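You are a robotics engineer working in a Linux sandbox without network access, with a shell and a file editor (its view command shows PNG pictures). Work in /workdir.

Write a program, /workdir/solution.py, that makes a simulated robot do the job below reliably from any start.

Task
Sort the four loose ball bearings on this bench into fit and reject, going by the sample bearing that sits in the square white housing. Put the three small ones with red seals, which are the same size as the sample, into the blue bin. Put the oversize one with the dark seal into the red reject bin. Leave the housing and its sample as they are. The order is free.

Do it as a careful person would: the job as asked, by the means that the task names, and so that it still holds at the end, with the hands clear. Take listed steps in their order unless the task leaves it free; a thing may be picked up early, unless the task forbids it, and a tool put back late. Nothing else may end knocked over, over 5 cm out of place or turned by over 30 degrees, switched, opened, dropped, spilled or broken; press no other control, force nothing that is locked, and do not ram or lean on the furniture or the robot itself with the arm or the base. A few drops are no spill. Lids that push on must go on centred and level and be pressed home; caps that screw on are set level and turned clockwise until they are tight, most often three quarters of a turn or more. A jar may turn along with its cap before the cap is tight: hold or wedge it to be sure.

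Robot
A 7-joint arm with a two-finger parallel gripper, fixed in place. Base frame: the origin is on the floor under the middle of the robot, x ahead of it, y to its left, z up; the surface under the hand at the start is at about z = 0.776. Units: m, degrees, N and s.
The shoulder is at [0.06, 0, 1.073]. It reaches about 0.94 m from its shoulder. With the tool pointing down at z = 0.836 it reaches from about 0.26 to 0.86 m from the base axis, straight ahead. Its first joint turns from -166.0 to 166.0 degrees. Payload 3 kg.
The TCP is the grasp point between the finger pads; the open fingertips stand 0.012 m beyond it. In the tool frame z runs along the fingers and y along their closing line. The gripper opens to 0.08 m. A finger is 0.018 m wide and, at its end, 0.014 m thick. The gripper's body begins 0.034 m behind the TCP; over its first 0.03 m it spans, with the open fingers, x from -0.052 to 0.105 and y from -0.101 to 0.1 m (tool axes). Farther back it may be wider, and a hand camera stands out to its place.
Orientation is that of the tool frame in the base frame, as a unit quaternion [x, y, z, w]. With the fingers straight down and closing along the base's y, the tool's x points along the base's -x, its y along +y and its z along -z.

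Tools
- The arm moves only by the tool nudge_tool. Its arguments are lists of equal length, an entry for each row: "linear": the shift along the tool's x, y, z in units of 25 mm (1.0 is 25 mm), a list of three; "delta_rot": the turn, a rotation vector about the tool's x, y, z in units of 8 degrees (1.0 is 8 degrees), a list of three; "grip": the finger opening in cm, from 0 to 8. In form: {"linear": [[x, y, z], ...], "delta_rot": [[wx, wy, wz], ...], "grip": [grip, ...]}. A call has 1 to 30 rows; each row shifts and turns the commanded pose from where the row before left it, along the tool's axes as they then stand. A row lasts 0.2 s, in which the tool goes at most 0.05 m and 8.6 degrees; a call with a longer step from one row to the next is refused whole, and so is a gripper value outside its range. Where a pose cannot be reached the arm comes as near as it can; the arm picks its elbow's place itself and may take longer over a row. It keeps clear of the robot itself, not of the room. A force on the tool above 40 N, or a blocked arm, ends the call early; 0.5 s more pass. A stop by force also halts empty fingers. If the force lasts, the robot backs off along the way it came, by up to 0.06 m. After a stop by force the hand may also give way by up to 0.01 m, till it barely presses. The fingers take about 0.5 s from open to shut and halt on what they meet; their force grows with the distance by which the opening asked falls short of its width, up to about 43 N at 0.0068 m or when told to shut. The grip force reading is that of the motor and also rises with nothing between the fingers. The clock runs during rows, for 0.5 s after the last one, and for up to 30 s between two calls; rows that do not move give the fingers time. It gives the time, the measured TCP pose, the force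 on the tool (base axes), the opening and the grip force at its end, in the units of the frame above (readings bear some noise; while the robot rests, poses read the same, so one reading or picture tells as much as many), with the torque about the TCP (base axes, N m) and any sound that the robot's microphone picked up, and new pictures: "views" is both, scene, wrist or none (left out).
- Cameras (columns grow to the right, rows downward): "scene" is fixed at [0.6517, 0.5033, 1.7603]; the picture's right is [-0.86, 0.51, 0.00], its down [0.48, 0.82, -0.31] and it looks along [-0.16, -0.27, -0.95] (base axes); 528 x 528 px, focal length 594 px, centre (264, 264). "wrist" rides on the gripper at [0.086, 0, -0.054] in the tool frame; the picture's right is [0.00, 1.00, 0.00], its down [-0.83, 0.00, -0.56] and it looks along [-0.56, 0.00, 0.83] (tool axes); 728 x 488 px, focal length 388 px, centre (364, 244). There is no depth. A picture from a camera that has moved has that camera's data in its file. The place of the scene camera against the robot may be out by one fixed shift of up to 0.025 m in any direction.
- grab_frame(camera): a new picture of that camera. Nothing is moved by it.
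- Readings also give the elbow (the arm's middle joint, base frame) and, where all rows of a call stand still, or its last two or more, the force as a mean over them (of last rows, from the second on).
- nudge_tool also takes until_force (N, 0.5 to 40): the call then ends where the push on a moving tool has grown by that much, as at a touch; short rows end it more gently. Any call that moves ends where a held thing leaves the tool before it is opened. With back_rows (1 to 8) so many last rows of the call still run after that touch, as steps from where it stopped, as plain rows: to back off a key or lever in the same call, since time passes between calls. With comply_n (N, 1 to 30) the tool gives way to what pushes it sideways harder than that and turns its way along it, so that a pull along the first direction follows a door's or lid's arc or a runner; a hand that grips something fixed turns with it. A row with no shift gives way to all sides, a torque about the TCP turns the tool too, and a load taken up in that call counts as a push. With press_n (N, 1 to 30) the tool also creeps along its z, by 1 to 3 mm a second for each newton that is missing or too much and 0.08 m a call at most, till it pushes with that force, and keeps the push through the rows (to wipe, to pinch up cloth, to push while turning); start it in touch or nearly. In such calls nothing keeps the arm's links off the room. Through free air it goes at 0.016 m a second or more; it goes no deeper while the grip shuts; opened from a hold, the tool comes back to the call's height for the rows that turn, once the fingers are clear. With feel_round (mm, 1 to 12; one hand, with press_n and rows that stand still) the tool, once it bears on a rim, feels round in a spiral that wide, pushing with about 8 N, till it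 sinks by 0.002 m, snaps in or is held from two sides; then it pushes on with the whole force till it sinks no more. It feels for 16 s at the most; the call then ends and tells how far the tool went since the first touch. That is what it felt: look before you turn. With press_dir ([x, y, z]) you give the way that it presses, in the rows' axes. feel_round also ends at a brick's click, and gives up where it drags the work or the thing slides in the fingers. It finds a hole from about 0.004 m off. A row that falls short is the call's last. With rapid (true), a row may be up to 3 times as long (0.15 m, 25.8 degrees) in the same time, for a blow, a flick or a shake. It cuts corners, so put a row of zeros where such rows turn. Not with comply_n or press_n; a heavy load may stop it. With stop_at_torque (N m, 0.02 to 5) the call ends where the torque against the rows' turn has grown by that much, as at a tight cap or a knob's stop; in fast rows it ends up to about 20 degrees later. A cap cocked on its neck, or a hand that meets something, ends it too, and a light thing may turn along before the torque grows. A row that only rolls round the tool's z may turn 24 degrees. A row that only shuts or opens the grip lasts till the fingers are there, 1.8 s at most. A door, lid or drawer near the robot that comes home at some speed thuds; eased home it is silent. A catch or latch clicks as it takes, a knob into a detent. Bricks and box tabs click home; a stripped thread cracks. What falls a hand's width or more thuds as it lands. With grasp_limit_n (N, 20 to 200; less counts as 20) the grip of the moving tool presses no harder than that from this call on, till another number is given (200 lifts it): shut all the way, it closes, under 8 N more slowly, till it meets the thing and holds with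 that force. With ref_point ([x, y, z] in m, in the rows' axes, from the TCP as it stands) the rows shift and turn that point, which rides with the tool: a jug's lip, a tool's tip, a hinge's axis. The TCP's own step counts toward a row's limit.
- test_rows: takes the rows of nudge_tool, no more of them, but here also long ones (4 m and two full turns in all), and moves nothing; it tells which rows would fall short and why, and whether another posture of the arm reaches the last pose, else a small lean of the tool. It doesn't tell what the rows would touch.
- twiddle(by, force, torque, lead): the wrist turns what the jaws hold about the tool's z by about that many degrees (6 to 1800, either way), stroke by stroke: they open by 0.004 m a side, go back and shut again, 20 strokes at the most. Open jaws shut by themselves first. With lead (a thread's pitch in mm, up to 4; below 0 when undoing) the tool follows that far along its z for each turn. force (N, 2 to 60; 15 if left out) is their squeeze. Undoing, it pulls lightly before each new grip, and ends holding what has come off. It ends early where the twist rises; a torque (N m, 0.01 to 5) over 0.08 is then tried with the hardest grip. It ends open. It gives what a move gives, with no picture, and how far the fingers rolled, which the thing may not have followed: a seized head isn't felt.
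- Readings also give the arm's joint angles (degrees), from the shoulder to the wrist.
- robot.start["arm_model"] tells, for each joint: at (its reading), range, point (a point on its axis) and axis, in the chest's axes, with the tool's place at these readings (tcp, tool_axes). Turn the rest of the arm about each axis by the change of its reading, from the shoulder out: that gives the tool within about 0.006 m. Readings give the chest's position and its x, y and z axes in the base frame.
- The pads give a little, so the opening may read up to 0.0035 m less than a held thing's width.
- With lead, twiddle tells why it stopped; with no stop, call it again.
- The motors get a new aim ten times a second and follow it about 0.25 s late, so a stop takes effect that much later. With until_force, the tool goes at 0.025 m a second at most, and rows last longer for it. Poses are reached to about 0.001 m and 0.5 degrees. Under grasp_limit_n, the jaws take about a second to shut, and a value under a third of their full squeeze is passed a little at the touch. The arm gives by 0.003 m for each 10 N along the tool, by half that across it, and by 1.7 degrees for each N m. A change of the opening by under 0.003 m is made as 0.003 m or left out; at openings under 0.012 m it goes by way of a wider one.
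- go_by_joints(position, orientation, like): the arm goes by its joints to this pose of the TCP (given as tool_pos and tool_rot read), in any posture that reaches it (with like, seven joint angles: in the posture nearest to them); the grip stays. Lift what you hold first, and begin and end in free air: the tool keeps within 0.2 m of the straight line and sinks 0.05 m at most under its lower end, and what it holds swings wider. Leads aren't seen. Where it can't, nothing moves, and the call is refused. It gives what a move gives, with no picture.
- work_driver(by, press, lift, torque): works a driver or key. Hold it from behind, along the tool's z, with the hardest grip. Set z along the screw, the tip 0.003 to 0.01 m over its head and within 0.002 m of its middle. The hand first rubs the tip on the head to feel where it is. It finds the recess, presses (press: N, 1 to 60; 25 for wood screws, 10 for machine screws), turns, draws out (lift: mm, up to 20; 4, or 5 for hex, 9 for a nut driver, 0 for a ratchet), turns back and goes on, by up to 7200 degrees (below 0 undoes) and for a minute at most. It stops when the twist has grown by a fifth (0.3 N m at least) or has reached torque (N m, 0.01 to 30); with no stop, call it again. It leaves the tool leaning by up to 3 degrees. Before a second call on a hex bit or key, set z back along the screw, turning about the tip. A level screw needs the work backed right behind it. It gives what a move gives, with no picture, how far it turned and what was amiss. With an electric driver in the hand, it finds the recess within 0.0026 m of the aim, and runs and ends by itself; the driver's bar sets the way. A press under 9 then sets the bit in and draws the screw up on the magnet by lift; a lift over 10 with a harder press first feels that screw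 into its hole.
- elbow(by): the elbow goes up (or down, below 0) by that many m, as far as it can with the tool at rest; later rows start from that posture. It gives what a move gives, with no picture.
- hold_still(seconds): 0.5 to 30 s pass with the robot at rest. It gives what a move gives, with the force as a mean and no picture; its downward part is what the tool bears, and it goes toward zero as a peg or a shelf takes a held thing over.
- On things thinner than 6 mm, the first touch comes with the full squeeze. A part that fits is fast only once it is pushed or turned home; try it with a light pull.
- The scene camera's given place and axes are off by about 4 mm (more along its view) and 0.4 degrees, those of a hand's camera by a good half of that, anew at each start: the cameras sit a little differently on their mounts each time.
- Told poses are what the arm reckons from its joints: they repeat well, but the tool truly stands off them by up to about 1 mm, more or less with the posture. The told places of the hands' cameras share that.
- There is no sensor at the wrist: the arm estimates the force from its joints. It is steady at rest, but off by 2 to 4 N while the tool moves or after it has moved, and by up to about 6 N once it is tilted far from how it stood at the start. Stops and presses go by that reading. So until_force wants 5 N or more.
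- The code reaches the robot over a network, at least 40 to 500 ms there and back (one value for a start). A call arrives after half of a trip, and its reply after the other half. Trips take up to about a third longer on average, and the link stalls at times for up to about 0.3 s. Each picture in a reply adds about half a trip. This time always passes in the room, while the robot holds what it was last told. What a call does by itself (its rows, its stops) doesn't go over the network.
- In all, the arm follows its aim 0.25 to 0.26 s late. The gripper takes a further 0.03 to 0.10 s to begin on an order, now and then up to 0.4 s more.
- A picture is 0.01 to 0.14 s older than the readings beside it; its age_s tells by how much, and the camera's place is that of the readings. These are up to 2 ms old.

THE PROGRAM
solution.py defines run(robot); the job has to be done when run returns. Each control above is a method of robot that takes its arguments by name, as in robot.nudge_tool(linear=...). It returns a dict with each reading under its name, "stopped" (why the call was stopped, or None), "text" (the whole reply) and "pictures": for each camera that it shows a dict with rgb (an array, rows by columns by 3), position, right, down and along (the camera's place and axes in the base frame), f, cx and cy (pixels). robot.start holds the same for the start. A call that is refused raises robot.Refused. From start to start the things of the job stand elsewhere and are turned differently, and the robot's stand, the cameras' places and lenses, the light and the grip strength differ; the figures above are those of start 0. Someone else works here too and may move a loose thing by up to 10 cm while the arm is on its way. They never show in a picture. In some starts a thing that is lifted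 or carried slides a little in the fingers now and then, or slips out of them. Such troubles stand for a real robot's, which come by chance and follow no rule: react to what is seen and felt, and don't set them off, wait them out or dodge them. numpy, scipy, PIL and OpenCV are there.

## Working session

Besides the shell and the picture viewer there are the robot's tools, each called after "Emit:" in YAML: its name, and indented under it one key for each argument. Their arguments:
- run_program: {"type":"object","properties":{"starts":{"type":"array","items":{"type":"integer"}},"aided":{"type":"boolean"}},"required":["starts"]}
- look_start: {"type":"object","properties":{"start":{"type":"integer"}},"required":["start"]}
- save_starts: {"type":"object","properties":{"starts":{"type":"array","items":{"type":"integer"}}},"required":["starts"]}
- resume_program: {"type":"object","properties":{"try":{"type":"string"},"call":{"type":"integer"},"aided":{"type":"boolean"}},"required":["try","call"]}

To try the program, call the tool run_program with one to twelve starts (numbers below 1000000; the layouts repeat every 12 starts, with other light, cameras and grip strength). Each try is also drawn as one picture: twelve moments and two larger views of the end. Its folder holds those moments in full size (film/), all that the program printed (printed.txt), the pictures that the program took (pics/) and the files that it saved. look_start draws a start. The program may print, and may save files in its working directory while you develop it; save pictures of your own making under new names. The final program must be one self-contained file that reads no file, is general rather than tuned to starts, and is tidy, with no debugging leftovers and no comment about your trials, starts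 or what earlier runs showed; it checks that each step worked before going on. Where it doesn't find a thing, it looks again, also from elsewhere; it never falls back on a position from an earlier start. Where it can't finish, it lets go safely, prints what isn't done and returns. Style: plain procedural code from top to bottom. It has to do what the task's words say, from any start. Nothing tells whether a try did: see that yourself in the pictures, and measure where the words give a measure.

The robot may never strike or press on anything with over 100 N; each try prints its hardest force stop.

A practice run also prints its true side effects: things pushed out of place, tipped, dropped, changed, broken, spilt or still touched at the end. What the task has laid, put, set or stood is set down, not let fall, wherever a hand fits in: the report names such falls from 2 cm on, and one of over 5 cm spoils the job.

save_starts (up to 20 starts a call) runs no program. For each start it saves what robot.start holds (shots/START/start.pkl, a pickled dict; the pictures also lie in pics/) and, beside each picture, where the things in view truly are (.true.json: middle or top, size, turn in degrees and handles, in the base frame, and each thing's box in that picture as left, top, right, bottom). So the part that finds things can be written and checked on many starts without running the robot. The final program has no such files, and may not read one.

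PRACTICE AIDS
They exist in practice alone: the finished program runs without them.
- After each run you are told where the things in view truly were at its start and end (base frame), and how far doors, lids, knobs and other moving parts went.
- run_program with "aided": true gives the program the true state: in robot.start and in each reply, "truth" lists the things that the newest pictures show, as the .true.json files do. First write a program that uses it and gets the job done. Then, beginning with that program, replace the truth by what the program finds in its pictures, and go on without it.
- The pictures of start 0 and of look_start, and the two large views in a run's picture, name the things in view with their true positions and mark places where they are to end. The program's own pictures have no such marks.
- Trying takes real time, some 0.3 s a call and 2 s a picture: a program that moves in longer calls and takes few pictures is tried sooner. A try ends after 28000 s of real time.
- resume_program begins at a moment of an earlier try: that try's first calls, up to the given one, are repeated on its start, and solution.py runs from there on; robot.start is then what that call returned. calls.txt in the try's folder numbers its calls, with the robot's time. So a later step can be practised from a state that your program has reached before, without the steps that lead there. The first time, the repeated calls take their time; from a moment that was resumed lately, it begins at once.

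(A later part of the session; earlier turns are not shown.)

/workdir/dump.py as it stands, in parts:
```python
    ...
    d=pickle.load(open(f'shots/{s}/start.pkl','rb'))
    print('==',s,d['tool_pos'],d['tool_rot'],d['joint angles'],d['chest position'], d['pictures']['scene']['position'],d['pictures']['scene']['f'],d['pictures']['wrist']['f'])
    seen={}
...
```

View /tmp/scene_a.png

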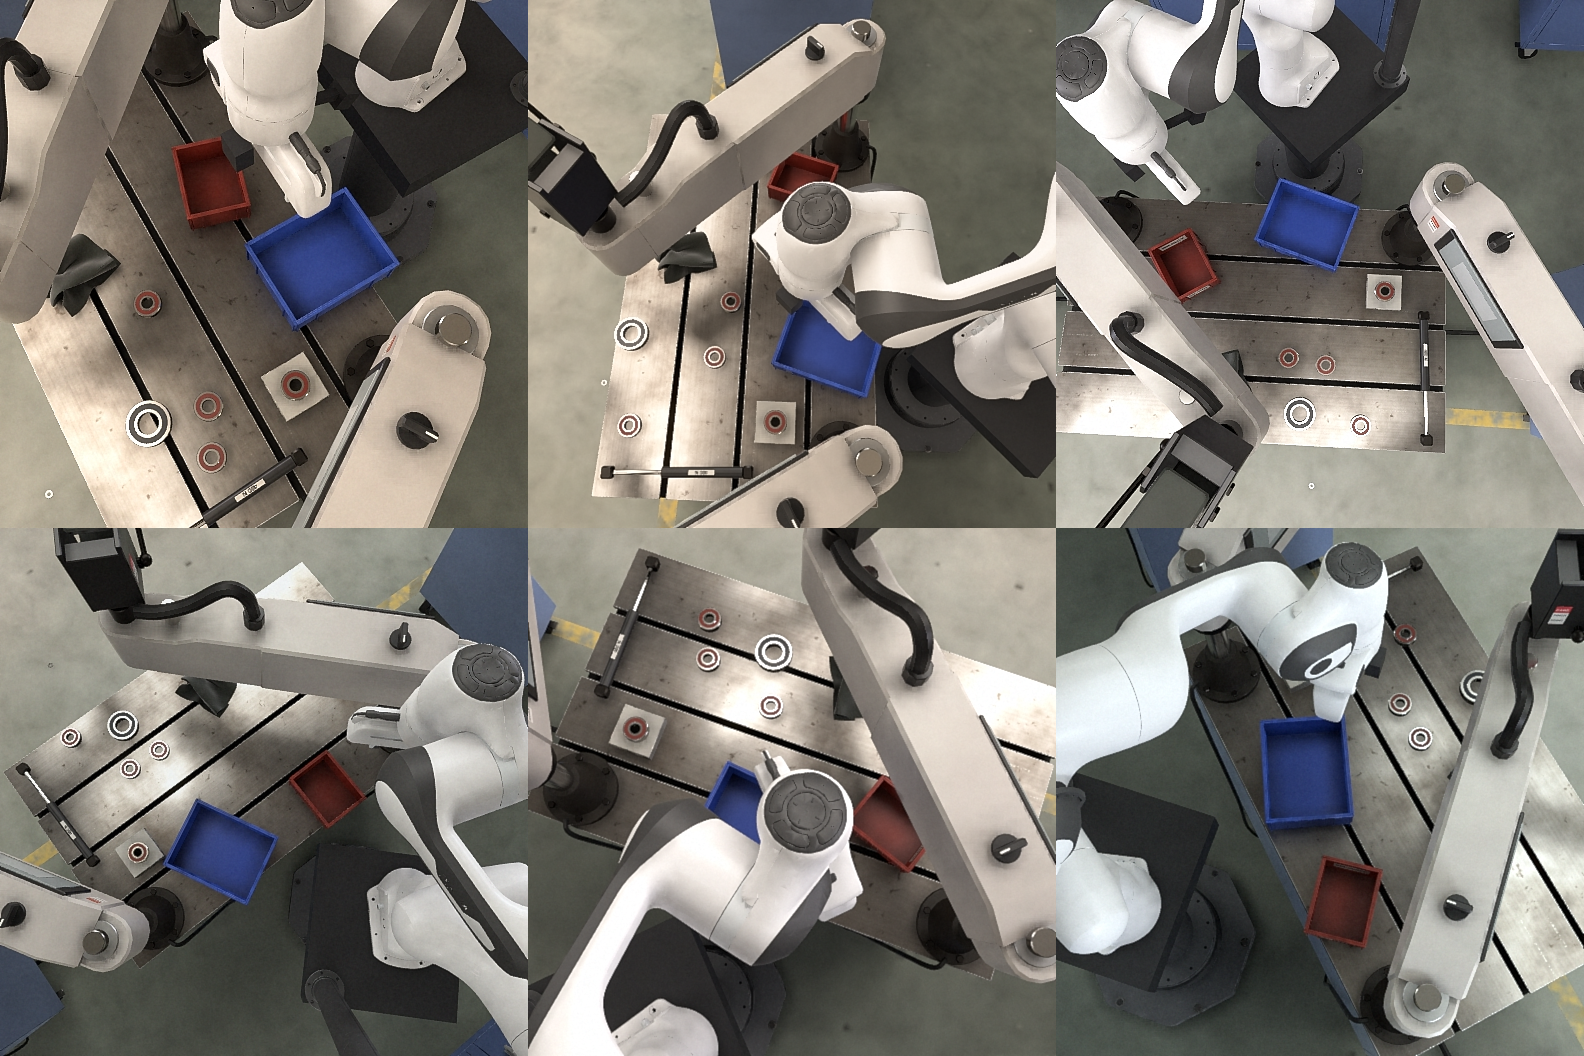

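View /tmp/scene_b.png

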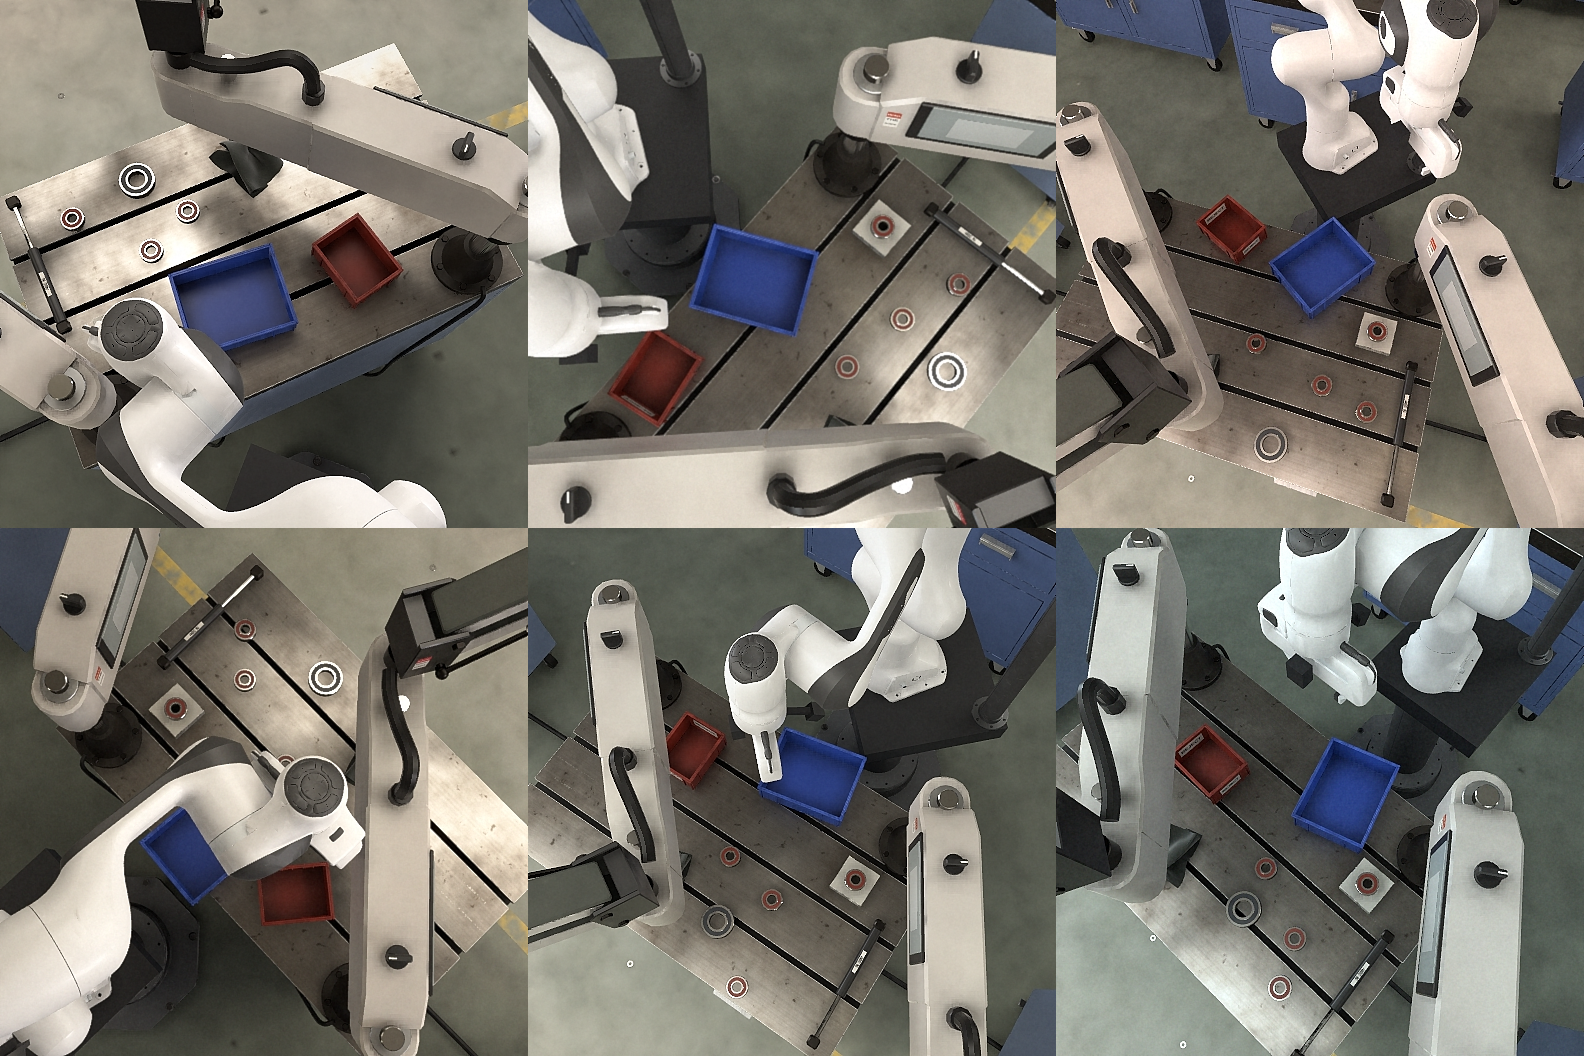

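View /tmp/wrist_a.png

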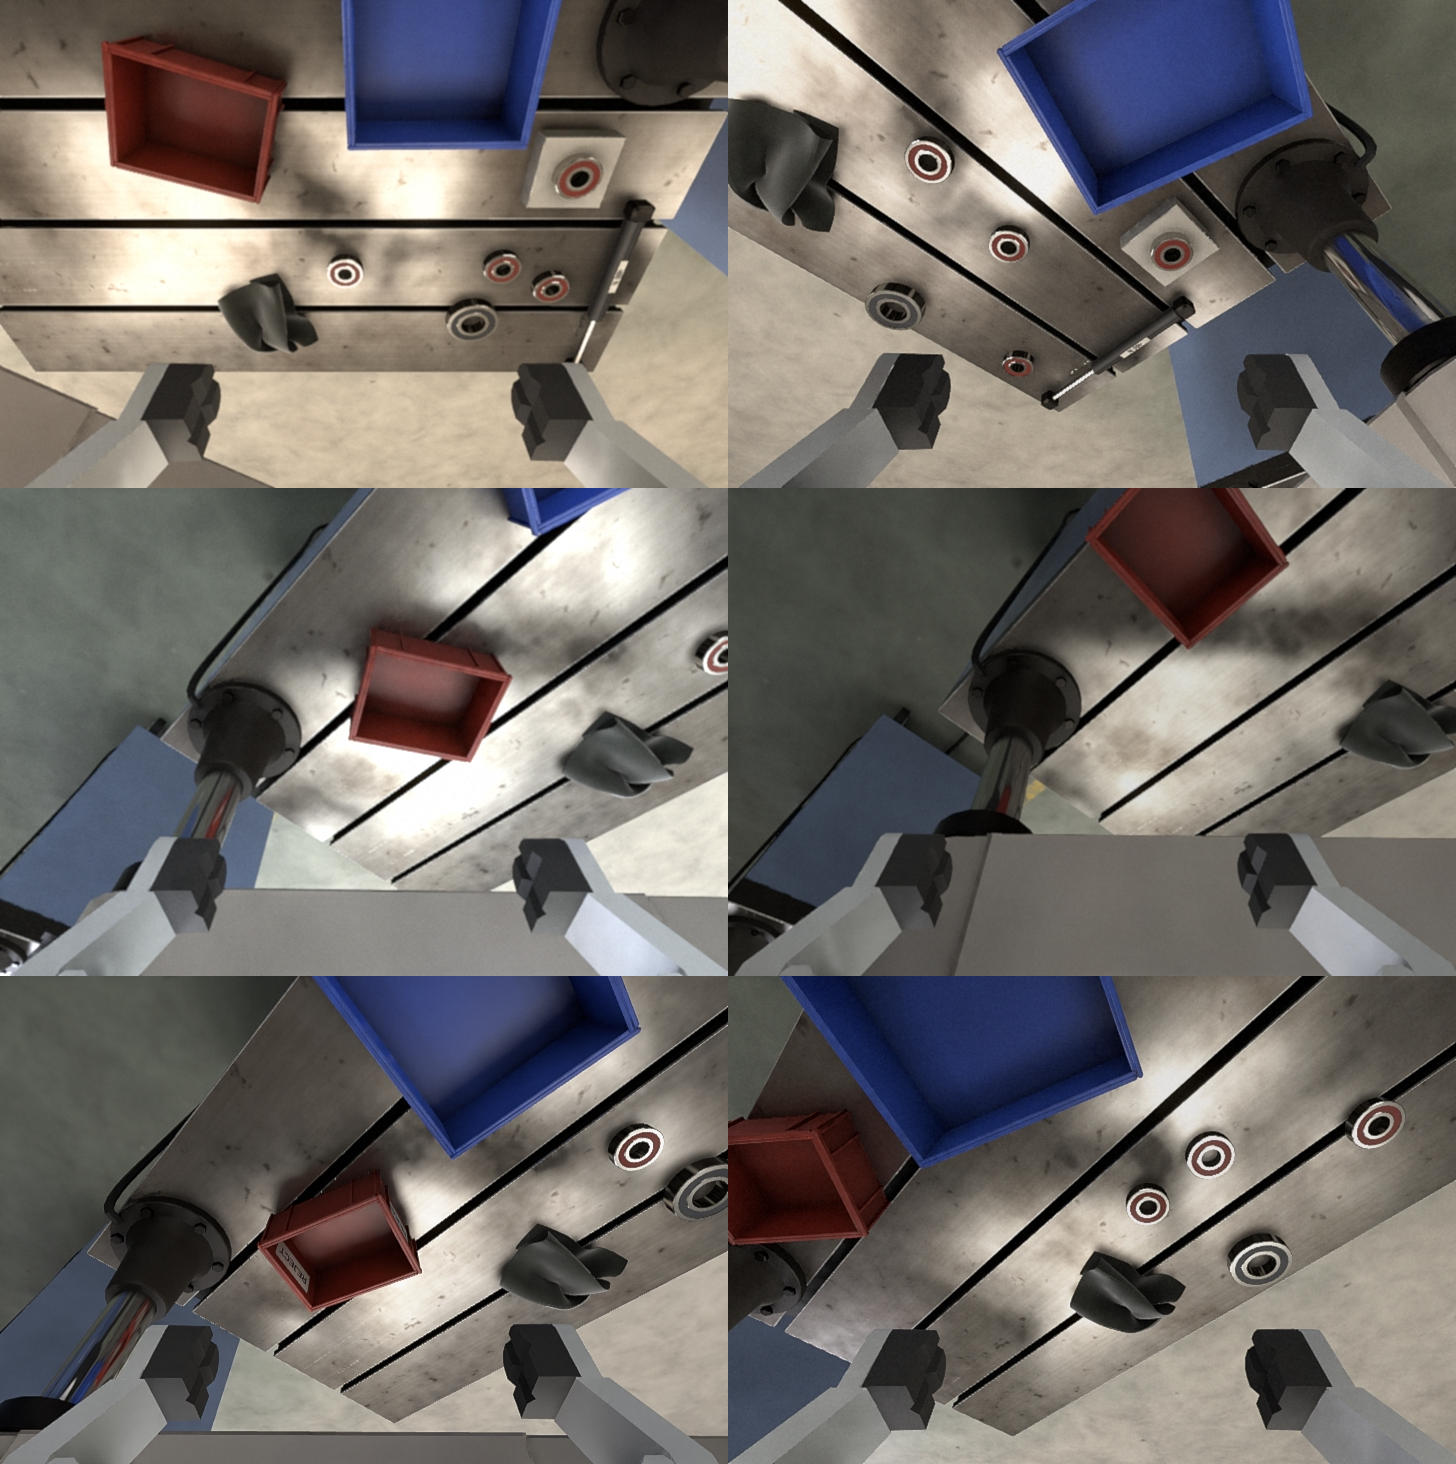

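View /tmp/wrist_b.png

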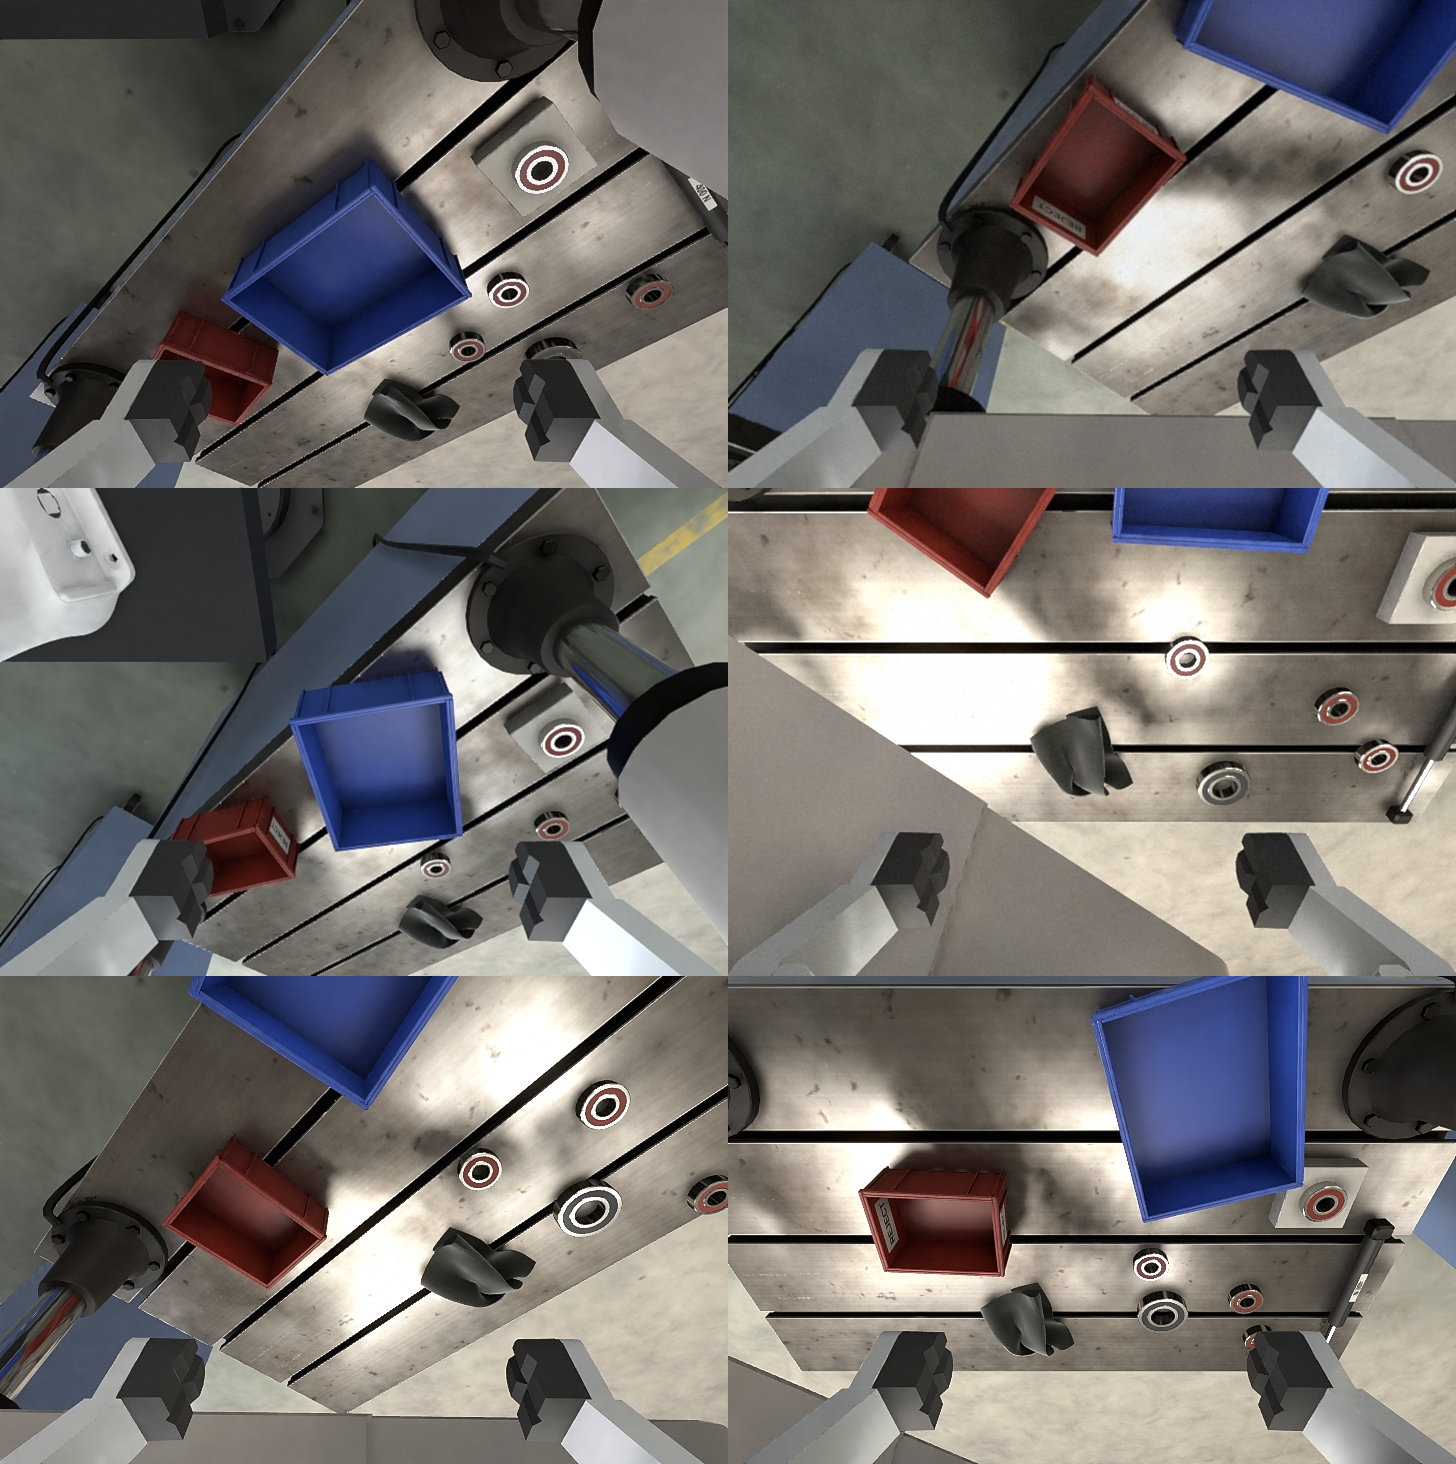

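```bash
mkdir -p /workdir/dev; cd /workdir; cat > dev/lib.py <<'E'
import pickle,json,numpy as np,cv2
from PIL import Image
def load(s): return pickle.load(open(f'/workdir/shots/{s}/start.pkl','rb'))
def things(s):
    seen={}
    for c in ('scene','wrist'):
        for t in json.load(open(f'/workdir/shots/{s}/pics/000_{c}.true.json'))['things']:
            seen[(t['name'],tuple(t['centre']))]=t
    return list(seen.values())
def R2(a): return np.array([[np.cos(a),-np.sin(a)],[np.sin(a),np.cos(a)]])
def true_bench(s):
    for ss in (s%12,s%12+12):
        try: T=things(ss)
        except Exception: continue
        for t in T:
            for nm,off,ang in (('second bench front tapping arm housing',(-0.135,-0.66),44.1),('second bench rear tapping arm housing',(-0.135,0.06),31)):
                if t['name']==nm:
                    p=np.array(t['pivot'][:2]);c=np.array(t['centre'][:2])
                    a=np.degrees(np.arctan2(*(c-p)[::-1]))-ang
                    a=np.radians(round(a/45)*45)
                    return p-R2(a)@off,a
def proj(c,P):
    d=np.asarray(P,float)-c['position']
    z=d@c['along']
    return np.stack([c['cx']+c['f']*(d@c['right'])/z,c['cy']+c['f']*(d@c['down'])/z],-1)
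def ray(c,u,v):
    return c['along']+(u-c['cx'])/c['f']*c['right']+(v-c['cy'])/c['f']*c['down']
def ortho(c,o,a,z,x0,x1,y0,y1,res):
    xs=np.arange(x0,x1,res);ys=np.arange(y0,y1,res)
    Y,X=np.meshgrid(ys,xs)
    P=np.stack([X,Y],-1)@R2(a).T+o
    P=np.concatenate([P,np.full(X.shape+(1,),z)],-1)
    uv=(proj(c,P)-0.5).astype(np.float32)
    return cv2.remap(c['rgb'],uv[...,0],uv[...,1],cv2.INTER_CUBIC)
E
cat > dev/a1.py <<'E'
from lib import *
for s in range(12):
    o,a=true_bench(s)
    f=lambda p: np.round(R2(-a)@(np.array(p[:2])-o),3).tolist()
    print(s,np.round(o,3),round(np.degrees(a)),'shoulder',f([0.06,0]),end=' ')
    for t in things(s):
        n=t['name']
        if 'ball' in n: print(n[0].upper(),f(t['centre']),'r%.3f'%np.hypot(t['centre'][0]-.06,t['centre'][1]),end=' ')
        if 'bin' in n: print(n[:3],f(t['centre']),round(t['yaw']-np.degrees(a))%180,end=' ')
    print()
ims=[];ims2=[]
for s in range(20):
    o,a=true_bench(s);c=load(s)['pictures']['scene']
    ims.append(ortho(c,o,a,0.776,-0.35,0.5,-0.9,0.3,0.0015))
    ims2.append(ortho(c,o,a,1.178,-0.35,0.5,-0.9,0.3,0.0015))
def med(ims):
    A=np.stack(ims).astype(float);A[A.sum(-1)==0]=np.nan
    return np.nan_to_num(np.nanmedian(A,0)).astype(np.uint8)
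out=np.hstack([med(ims),med(ims2)]).copy()
for k in (0,800):
  for x in np.arange(-0.3,0.5,0.1):
    r=int((x+0.35)/0.0015);cv2.line(out,(k,r),(k+12,r),(255,255,0));cv2.putText(out,'%.1f'%x,(k+14,r+4),0,0.4,(255,255,0))
  for y in np.arange(-0.8,0.3,0.1):
    r=k+int((y+0.9)/0.0015);cv2.line(out,(r,0),(r,12),(255,255,0));cv2.putText(out,'%.1f'%y,(r-12,24),0,0.4,(255,255,0))
Image.fromarray(out).save('/tmp/o.png')
E
cd dev; python3 a1.py 2>/dev/null
```

```text
0 [0.55 0.43] 0 shoulder [-0.49, -0.43] S [0.142, -0.244] r0.659 par [-0.143, -0.156] 91 L [0.229, -0.068] r0.805 rej [-0.056, -0.375] 163 S [0.168, 0.027] r0.801 S [0.135, -0.044] r0.735 
1 [ 0.481 -0.227] -45 shoulder [-0.458, -0.137] S [0.11, -0.251] r0.580 par [-0.106, -0.156] 73 L [0.319, -0.172] r0.778 rej [-0.041, -0.545] 72 S [0.296, 0.016] r0.770 S [0.135, -0.128] r0.593 
2 [0.262 0.587] 45 shoulder [-0.558, -0.273] S [0.163, -0.214] r0.723 par [-0.144, -0.187] 162 L [0.284, -0.181] r0.847 rej [-0.034, -0.467] 122 S [0.303, -0.043] r0.891 S [0.175, -0.128] r0.747 
3 [0.085 0.622] 45 shoulder [-0.457, -0.422] S [0.17, -0.173] r0.675 par [-0.113, -0.15] 117 L [0.271, -0.14] r0.781 rej [-0.146, -0.419] 90 S [0.323, -0.025] r0.876 S [0.175, -0.093] r0.713 
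4 [0.227 0.551] 45 shoulder [-0.508, -0.272] S [0.132, -0.214] r0.642 par [-0.111, -0.254] 84 L [0.233, -0.183] r0.746 rej [-0.007, -0.498] 161 S [0.256, -0.041] r0.798 S [0.179, -0.069] r0.716 
5 [0.227 0.551] 45 shoulder [-0.508, -0.272] S [0.141, -0.244] r0.650 par [-0.093, -0.215] 157 L [0.296, -0.2] r0.807 rej [-0.142, -0.462] 139 S [0.225, -0.03] r0.771 S [0.141, -0.161] r0.658 
6 [0.262 0.516] 45 shoulder [-0.508, -0.222] S [0.173, -0.204] r0.680 par [-0.039, -0.213] 174 L [0.274, -0.136] r0.787 rej [-0.057, -0.456] 102 S [0.249, 0.01] r0.791 S [0.126, -0.109] r0.644 
7 [0.227 0.551] 45 shoulder [-0.508, -0.272] S [0.119, -0.245] r0.627 par [-0.114, -0.239] 115 L [0.266, -0.13] r0.786 rej [-0.135, -0.483] 9 S [0.183, 0.015] r0.748 S [0.142, -0.108] r0.670 
8 [0.226 0.551] 45 shoulder [-0.507, -0.272] S [0.103, -0.26] r0.610 par [-0.114, -0.166] 56 L [0.298, -0.155] r0.813 rej [-0.149, -0.415] 155 S [0.175, 0.022] r0.742 S [0.149, -0.087] r0.682 
9 [0.55 0.23] 0 shoulder [-0.49, -0.23] S [0.084, -0.235] r0.574 par [-0.137, -0.239] 87 L [0.27, -0.16] r0.763 rej [-0.083, -0.432] 52 S [0.222, 0.031] r0.758 S [0.147, -0.047] r0.663 
10 [0.262 0.516] 45 shoulder [-0.508, -0.222] S [0.106, -0.26] r0.615 par [-0.143, -0.206] 11 L [0.238, -0.2] r0.746 rej [-0.042, -0.476] 91 S [0.325, -0.087] r0.843 S [0.134, -0.129] r0.649 
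11 [0.6  0.23] 0 shoulder [-0.54, -0.23] S [0.111, -0.18] r0.653 par [-0.115, -0.155] 106 L [0.201, -0.156] r0.745 rej [0.027, -0.428] 177 S [0.26, -0.0] r0.832 S [0.175, -0.04] r0.740 
```

View /tmp/o.png

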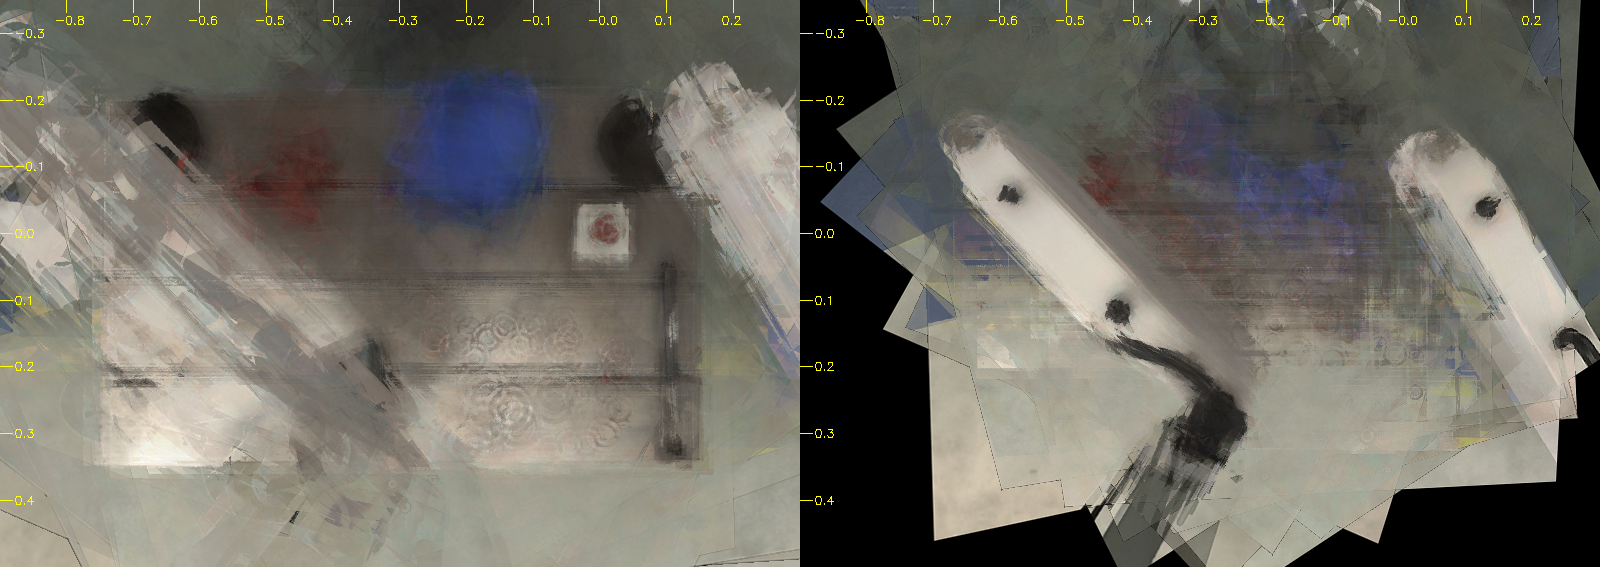

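```bash
cd /workdir; cat > dev/mv.py <<'E'
import numpy as np, pickle
from scipy.spatial.transform import Rotation as Rot
def ori(yaw,tilt,tdir=None):
    # yaw: heading of the tool's -x; tilt: lean of the fingers toward heading tdir
    tdir=yaw if tdir is None else tdir
    R=Rot.from_euler('z',yaw,degrees=True)*Rot.from_quat([0,1,0,0])
    a=np.radians(tdir)
    return Rot.from_rotvec(np.radians(tilt)*np.array([np.sin(a),-np.cos(a),0]))*R
def move(robot,st,p,R,grip,step=0.03,**kw):
    p0=np.array(st['tool_pos']);R0=Rot.from_quat(st['tool_rot'])
    rv=(R0.inv()*R).as_rotvec();d=np.array(p)-p0
    n=int(max(1,np.ceil(np.linalg.norm(d)/step),np.ceil(np.degrees(np.linalg.norm(rv))/7)))
    lin=[((R0*Rot.from_rotvec(rv*i/n)).inv().apply(d/n)/0.025).tolist() for i in range(n)]
    rot=[(np.degrees(rv)/n/8).tolist()]*n
    for i in range(0,n,30):
        st=robot.nudge_tool(linear=lin[i:i+30],delta_rot=rot[i:i+30],grip=[grip]*len(lin[i:i+30]),**kw)
        if st['stopped']: break
    print(np.round(p,4),'->',st['tool_pos'],'err %.1f deg'%np.degrees((R.inv()*Rot.from_quat(st['tool_rot'])).magnitude()),st['joint angles'],st['ft_force'],st['grip_width'],'t',st['t'],st['stopped'])
    return st
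E
cat dev/mv.py > solution.py; cat >> solution.py <<'E'
def run(robot):
    st=robot.start;pics=[]
    for p,y,t in (((0.45,0.27,1.02),-46,45),((0.58,0.32,1.02),-46,45),((0.62,0.33,1.02),-15,45),((0.55,0.3,1.18),-20,55),((0.45,0.25,1.18),-60,50),((0.5,0.22,1.05),0,0),((0.55,0.22,1.02),90,45),((0.65,0.33,1.02),90,45)):
        st=move(robot,st,p,ori(y,t),8,views='both')
        pics.append(st['pictures'])
    print(st['text'])
    st=move(robot,st,(0.5,0.22,1.05),ori(0,0),8)
    pickle.dump(pics,open('side.pkl','wb'))
    print(robot.test_rows(linear=[[-16,0,8]],delta_rot=[[0,0,0]],grip=[8]))
E
```

```text
(no output)
```

Emit:
run_program:
  starts: [0]
  aided: true

```text
start 0: the program ran to its end; ended at 28 s after 10 calls; force stops 0; side effects: none; picture: runs/002_start0/film.png
truly, at the start (base frame, m): small ball bearing middle [0.692, 0.186, 0.783], turned -5.0 degrees; parts bin middle [0.407, 0.274, 0.81], turned -89.0 degrees; large ball bearing middle [0.779, 0.362, 0.784], turned -32.0 degrees; reject bin middle [0.494, 0.055, 0.806], turned -17.0 degrees; small ball bearing middle [0.718, 0.457, 0.783], turned 158.0 degrees; small ball bearing middle [0.685, 0.386, 0.783], turned -173.0 degrees; second bench front tapping arm housing middle [0.609, -0.042, 1.095], turned to 0.0 degrees (shut -110.0, open 110.0); second bench rear tapping arm power switch middle [0.514, 0.549, 1.19], turned to 0.0 degrees (shut 0.0, open 90.0); first housing bearing middle [0.55, 0.43, 0.805], slid to 0.0 (shut 0.0, open 0.012); bearing housing middle [0.55, 0.43, 0.788], turned 0.0 degrees
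truly, at the end (base frame, m): small ball bearing middle [0.692, 0.186, 0.783], turned -5.0 degrees; parts bin middle [0.407, 0.274, 0.81], turned -89.0 degrees; large ball bearing middle [0.779, 0.362, 0.784], turned -32.0 degrees; reject bin middle [0.494, 0.055, 0.806], turned -17.0 degrees; small ball bearing middle [0.718, 0.457, 0.783], turned 158.0 degrees; small ball bearing middle [0.685, 0.386, 0.783], turned -173.0 degrees; second bench front tapping arm housing middle [0.609, -0.042, 1.095], turned to 0.0 degrees (shut -110.0, open 110.0); first housing bearing middle [0.55, 0.43, 0.805], slid to 0.0 (shut 0.0, open 0.012); bearing housing middle [0.55, 0.43, 0.788], turned 0.0 degrees; second bench rear tapping arm power switch middle [0.514, 0.549, 1.19], turned to 0.0 degrees (shut 0.0, open 90.0); shop rag middle [0.776, 0.077, 0.788], its own corners [[0.811, 0.145, 0.793], [0.853, 0.061, 0.777], [0.73, 0.047, 0.777], [0.7, 0.096, 0.777]], 36% lying open; second bench rear tapping arm housing middle [0.646, 0.629, 1.095], turned to 0.0 degrees (shut -110.0, open 110.0)
truly, parts that move: second bench front tapping arm housing turns from -110 (shut) to 110 (open) degrees: 0 at the start, 0 to 0 on the way, 0 at the end; second bench rear tapping arm power switch turns from 0 (shut) to 90 (open) degrees: 0 at the start, 0 to 0 on the way, 0 at the end; first housing bearing slides from 0 (shut) to 12 (open) mm: 0 at the start, 0 to 0 on the way, 0 at the end; second bench rear tapping arm housing turns from -110 (shut) to 110 (open) degrees: 0 at the start, 0 to 0 on the way, 0 at the end; second bench front tapping arm elbow turns from -77 (shut) to 223 (open) degrees: -0 at the start, -0 to -0 on the way, -0 at the end; second bench front tapping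 arm gas spring rod turns from -80 (shut) to 80 (open) degrees: -0 at the start, -0 to -0 on the way, -0 at the end; second bench front tapping arm power switch turns from 0 (shut) to 90 (open) degrees: 0 at the start, 0 to 0 on the way, 0 at the end
0]]
hardest press of base, trunk or arm so far: 69 N
stops so far: 1
[0.5  0.22 1.05] -> [0.4997, 0.2208, 1.0496] err 0.7 deg [8.8, -8.7, 17.4, 131.6, 3.1, 56.2, 24.5] [0.3, -1.1, 1.5] 0.08 t 27.7 None
{'stopped': None, 'text': 'would fall short: row 1 (row 1: the arm is stretched; short by 0.07 m and 0.0 degrees; no clear posture reaches the last pose from here)', 'would fall short': 'row 1 (row 1: the arm is stretched; short by 0.07 m and 0.0 degrees; no clear posture reaches the last pose from here)', 'truth': [{'name': 'parts bin', 'centre': [0.407, 0.274, 0.81], 'size': [0.152, 0.192, 0.068], 'yaw': -89.0, 'tilt': 0, 'foot_top_z': [0.776, 0.844]}, {'name': 'large ball bearing', 'centre': [0.779, 0.362, 0.784], 'size': [0.072, 0.072, 0.017], 'yaw': -32.0, 'tilt': 0, 'foot_top_z': [0.776, 0.793]}, {'name': 'reject bin', 'centre': [0.494, 0.055, 0.806], 'size': [0.102, 0.132, 0.06], 'yaw': -17.0, 'tilt': 0, 'foot_top_z': [0.776, 0.836]}, {'name': 'small ball bearing', 'centre': [0.718, 0.457, 0.783], 'size': [0.047, 0.047, 0.014], 'yaw': 158.0, 'tilt': 0, 'foot_top_z': [0.776, 0.79]}, {'name': 'small ball bearing', 'centre': [0.685, 0.386, 0.783], 'size': [0.047, 0.047, 0.014], 'yaw': -173.0, 'tilt': 0, 'foot_top_z': [0.776, 0.79]}, {'name': 'second bench front tapping arm housing', 'centre': [0.609, -0.042, 1.095], 'moves': 'turns', 'axis': [0.0, 0.0, 1.0], 'pivot': [0.415, -0.23, 1.076], 'now': 0.0, 'shut_open': [-110.0, 110.0]}, {'name': 'first housing bearing', 'centre': [0.55, 0.43, 0.805], 'moves': 'slides', 'axis':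 [0.0, 0.0, -1.0], 'now': 0.0, 'shut_open': [0.0, 0.012]}, {'name': 'bearing housing', 'centre': [0.55, 0.43, 0.788], 'size': [0.08, 0.08, 0.024], 'yaw': 0.0, 'tilt': 0, 'foot_top_z': [0.776, 0.8]}, {'name': 'second bench rear tapping arm power switch', 'centre': [0.514, 0.549, 1.19], 'handles': [[0.514, 0.549, 1.197]], 'moves': 'turns', 'axis': [0.0, 0.0, -1.0], 'pivot': [0.514, 0.549, 1.178], 'now': 0.0, 'shut_open': [0.0, 90.0]}, {'name': 'shop rag', 'centre': [0.776, 0.077, 0.788], 'corners': [[0.811, 0.145, 0.793], [0.7, 0.096, 0.777], [0.747, 0.01, 0.78], [0.853, 0.061, 0.777]], 'top_z': 0.814, 'own_corners': [[0.811, 0.145, 0.793], [0.853, 0.061, 0.777], [0.73, 0.047, 0.777], [0.7, 0.096, 0.777]], 'lies_open': 0.36}, {'name': 'second bench rear tapping arm housing', 'centre': [0.646, 0.629, 1.095], 'moves': 'turns', 'axis': [0.0, 0.0, 1.0], 'pivot': [0.415, 0.49, 1.076], 'now': 0.0, 'shut_open': [-110.0, 110.0]}], 'pictures': {}}
```

```bash
cd /workdir/runs/002_start0; ls . pics; cut -c1-400 printed.txt | head -30; cat calls.txt | cut -c1-200; cd /workdir/dev; cat > a2.py <<'E'
from lib import *
P=pickle.load(open('../runs/002_start0/side.pkl','rb'))
im=Image.new('RGB',(728*2,488*3))
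for i,k in enumerate([0,1,2,3,6,7]):
    im.paste(Image.fromarray(P[k]['wrist']['rgb']),((i%2)*728,(i//2)*488))
im.save('/tmp/o.png')
E
python3 a2.py
```

```text
.:
calls.txt
film
film.png
pics
printed.txt
side.pkl
solution.py

pics:
000_scene.json
000_scene.png
000_wrist.json
000_wrist.png
001_scene.json
001_scene.png
001_wrist.json
001_wrist.png
002_scene.json
002_scene.png
002_wrist.json
002_wrist.png
003_scene.json
003_scene.png
003_wrist.json
003_wrist.png
004_scene.json
004_scene.png
004_wrist.json
004_wrist.png
005_scene.json
005_scene.png
005_wrist.json
005_wrist.png
006_scene.json
006_scene.png
006_wrist.json
006_wrist.png
007_scene.json
007_scene.png
007_wrist.json
007_wrist.png
008_scene.json
008_scene.png
008_wrist.json
008_wrist.png
[0.45 0.27 1.02] -> [0.4503, 0.2699, 1.0204] err 0.4 deg [-36.6, -42.9, 81.1, 140.4, -3.8, 46.0, 91.1] [0.6, -1.4, -0.6] 0.08 t 3.6 None
[0.58 0.32 1.02] -> [0.5602, 0.3019, 1.0198] err 0.5 deg [-65.7, -42.2, 99.2, 121.0, -4.5, 46.0, 87.3] [0.1, -0.1, -1.5] 0.08 t 7.3 stopped in row 5: the arm was blocked (forearm on something outside); the commanded pose is now the measured one
[0.62 0.33 1.02] -> [0.6199, 0.3314, 1.02] err 0.5 deg [-77.5, -34.8, 107.3, 123.0, -11.4, 17.6, 66.4] [-0.2, 0.2, 1.2] 0.08 t 9.4 None
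[0.55 0.3  1.18] -> [0.5498, 0.2982, 1.1798] err 0.4 deg [-39.9, -38.7, 69.5, 129.8, -14.4, 30.8, 67.2] [0.2, -0.1, 0.0] 0.08 t 11.9 None
[0.45 0.25 1.18] -> [0.4499, 0.2502, 1.1796] err 0.1 deg [-37.5, -50.2, 68.8, 123.8, -4.0, 73.0, 85.1] [0.3, -1.4, 0.4] 0.08 t 14.2 None
[0.5  0.22 1.05] -> [0.5003, 0.221, 1.0499] err 0.3 deg [-18.3, -11.1, 43.4, 131.0, 9.3, 57.4, 19.5] [-0.2, -0.3, 0.9] 0.08 t 17.5 None
[0.55 0.22 1.02] -> [0.5499, 0.2187, 1.0212] err 0.2 deg [-4.2, -0.2, 17.9, 132.1, 58.8, 53.3, -115.6] [-0.4, 0.1, 3.2] 0.08 t 21.6 None
[0.65 0.33 1.02] -> [0.6502, 0.3297, 1.0188] err 0.3 deg [3.3, 20.9, 20.6, 107.0, 50.0, 46.7, -101.8] [-0.7, 2.6, 2.6] 0.08 t 23.6 None
t: 23.6
tool_pos: [0.6502, 0.3297, 1.0188]
tool_rot: [0.654, -0.653, -0.272, -0.268]
ft_force: [-0.7, 2.6, 2.6]
wrist_torque: [-0.34, 0.07, 0.07]
grip_width: 0.08
finger_force: 0.0
joint angles: [3.3, 20.9, 20.6, 107.0, 50.0, 46.7, -101.8]
elbow: [0.2431, 0.0401, 1.3408]
joints allow a turn about the tool's z of: [220.0, -110.0]
chest position: [-0.0, -0.0, 1.0728]
chest axes: [[1.0, 0.0, 0.0], [0.0, 1.0, 0.0], [0.0, 0.0, 1.0]]
hardest press of base, trunk or arm so far: 69 N
stops so far: 1
[0.5  0.22 1.05] -> [0.4997, 0.2208, 1.0496] err 0.7 deg [8.8, -8.7, 17.4, 131.6, 3.1, 56.2, 24.5] [0.3, -1.1, 1.5] 0.08 t 27.7 None
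{'stopped': None, 'text': 'would fall short: row 1 (row 1: the arm is stretched; short by 0.07 m and 0.0 degrees; no clear posture reaches the last pose from here)', 'would fall short': 'row 1 (row 1: the arm is stretched; short by 0.07 m and 0.0 degrees; no clear posture reaches the last pose from here)', 'truth': [{'name': 'parts bin', 'centre': [0.407, 0.274, 0.81], 'size': [0.152, 0.192, 0.068
1 3.6 s nudge_tool
2 7.3 s nudge_tool
3 9.4 s nudge_tool
4 11.9 s nudge_tool
5 14.2 s nudge_tool
6 17.5 s nudge_tool
7 21.6 s nudge_tool
8 23.6 s nudge_tool
9 27.7 s nudge_tool
10 28.1 s test_rows
```

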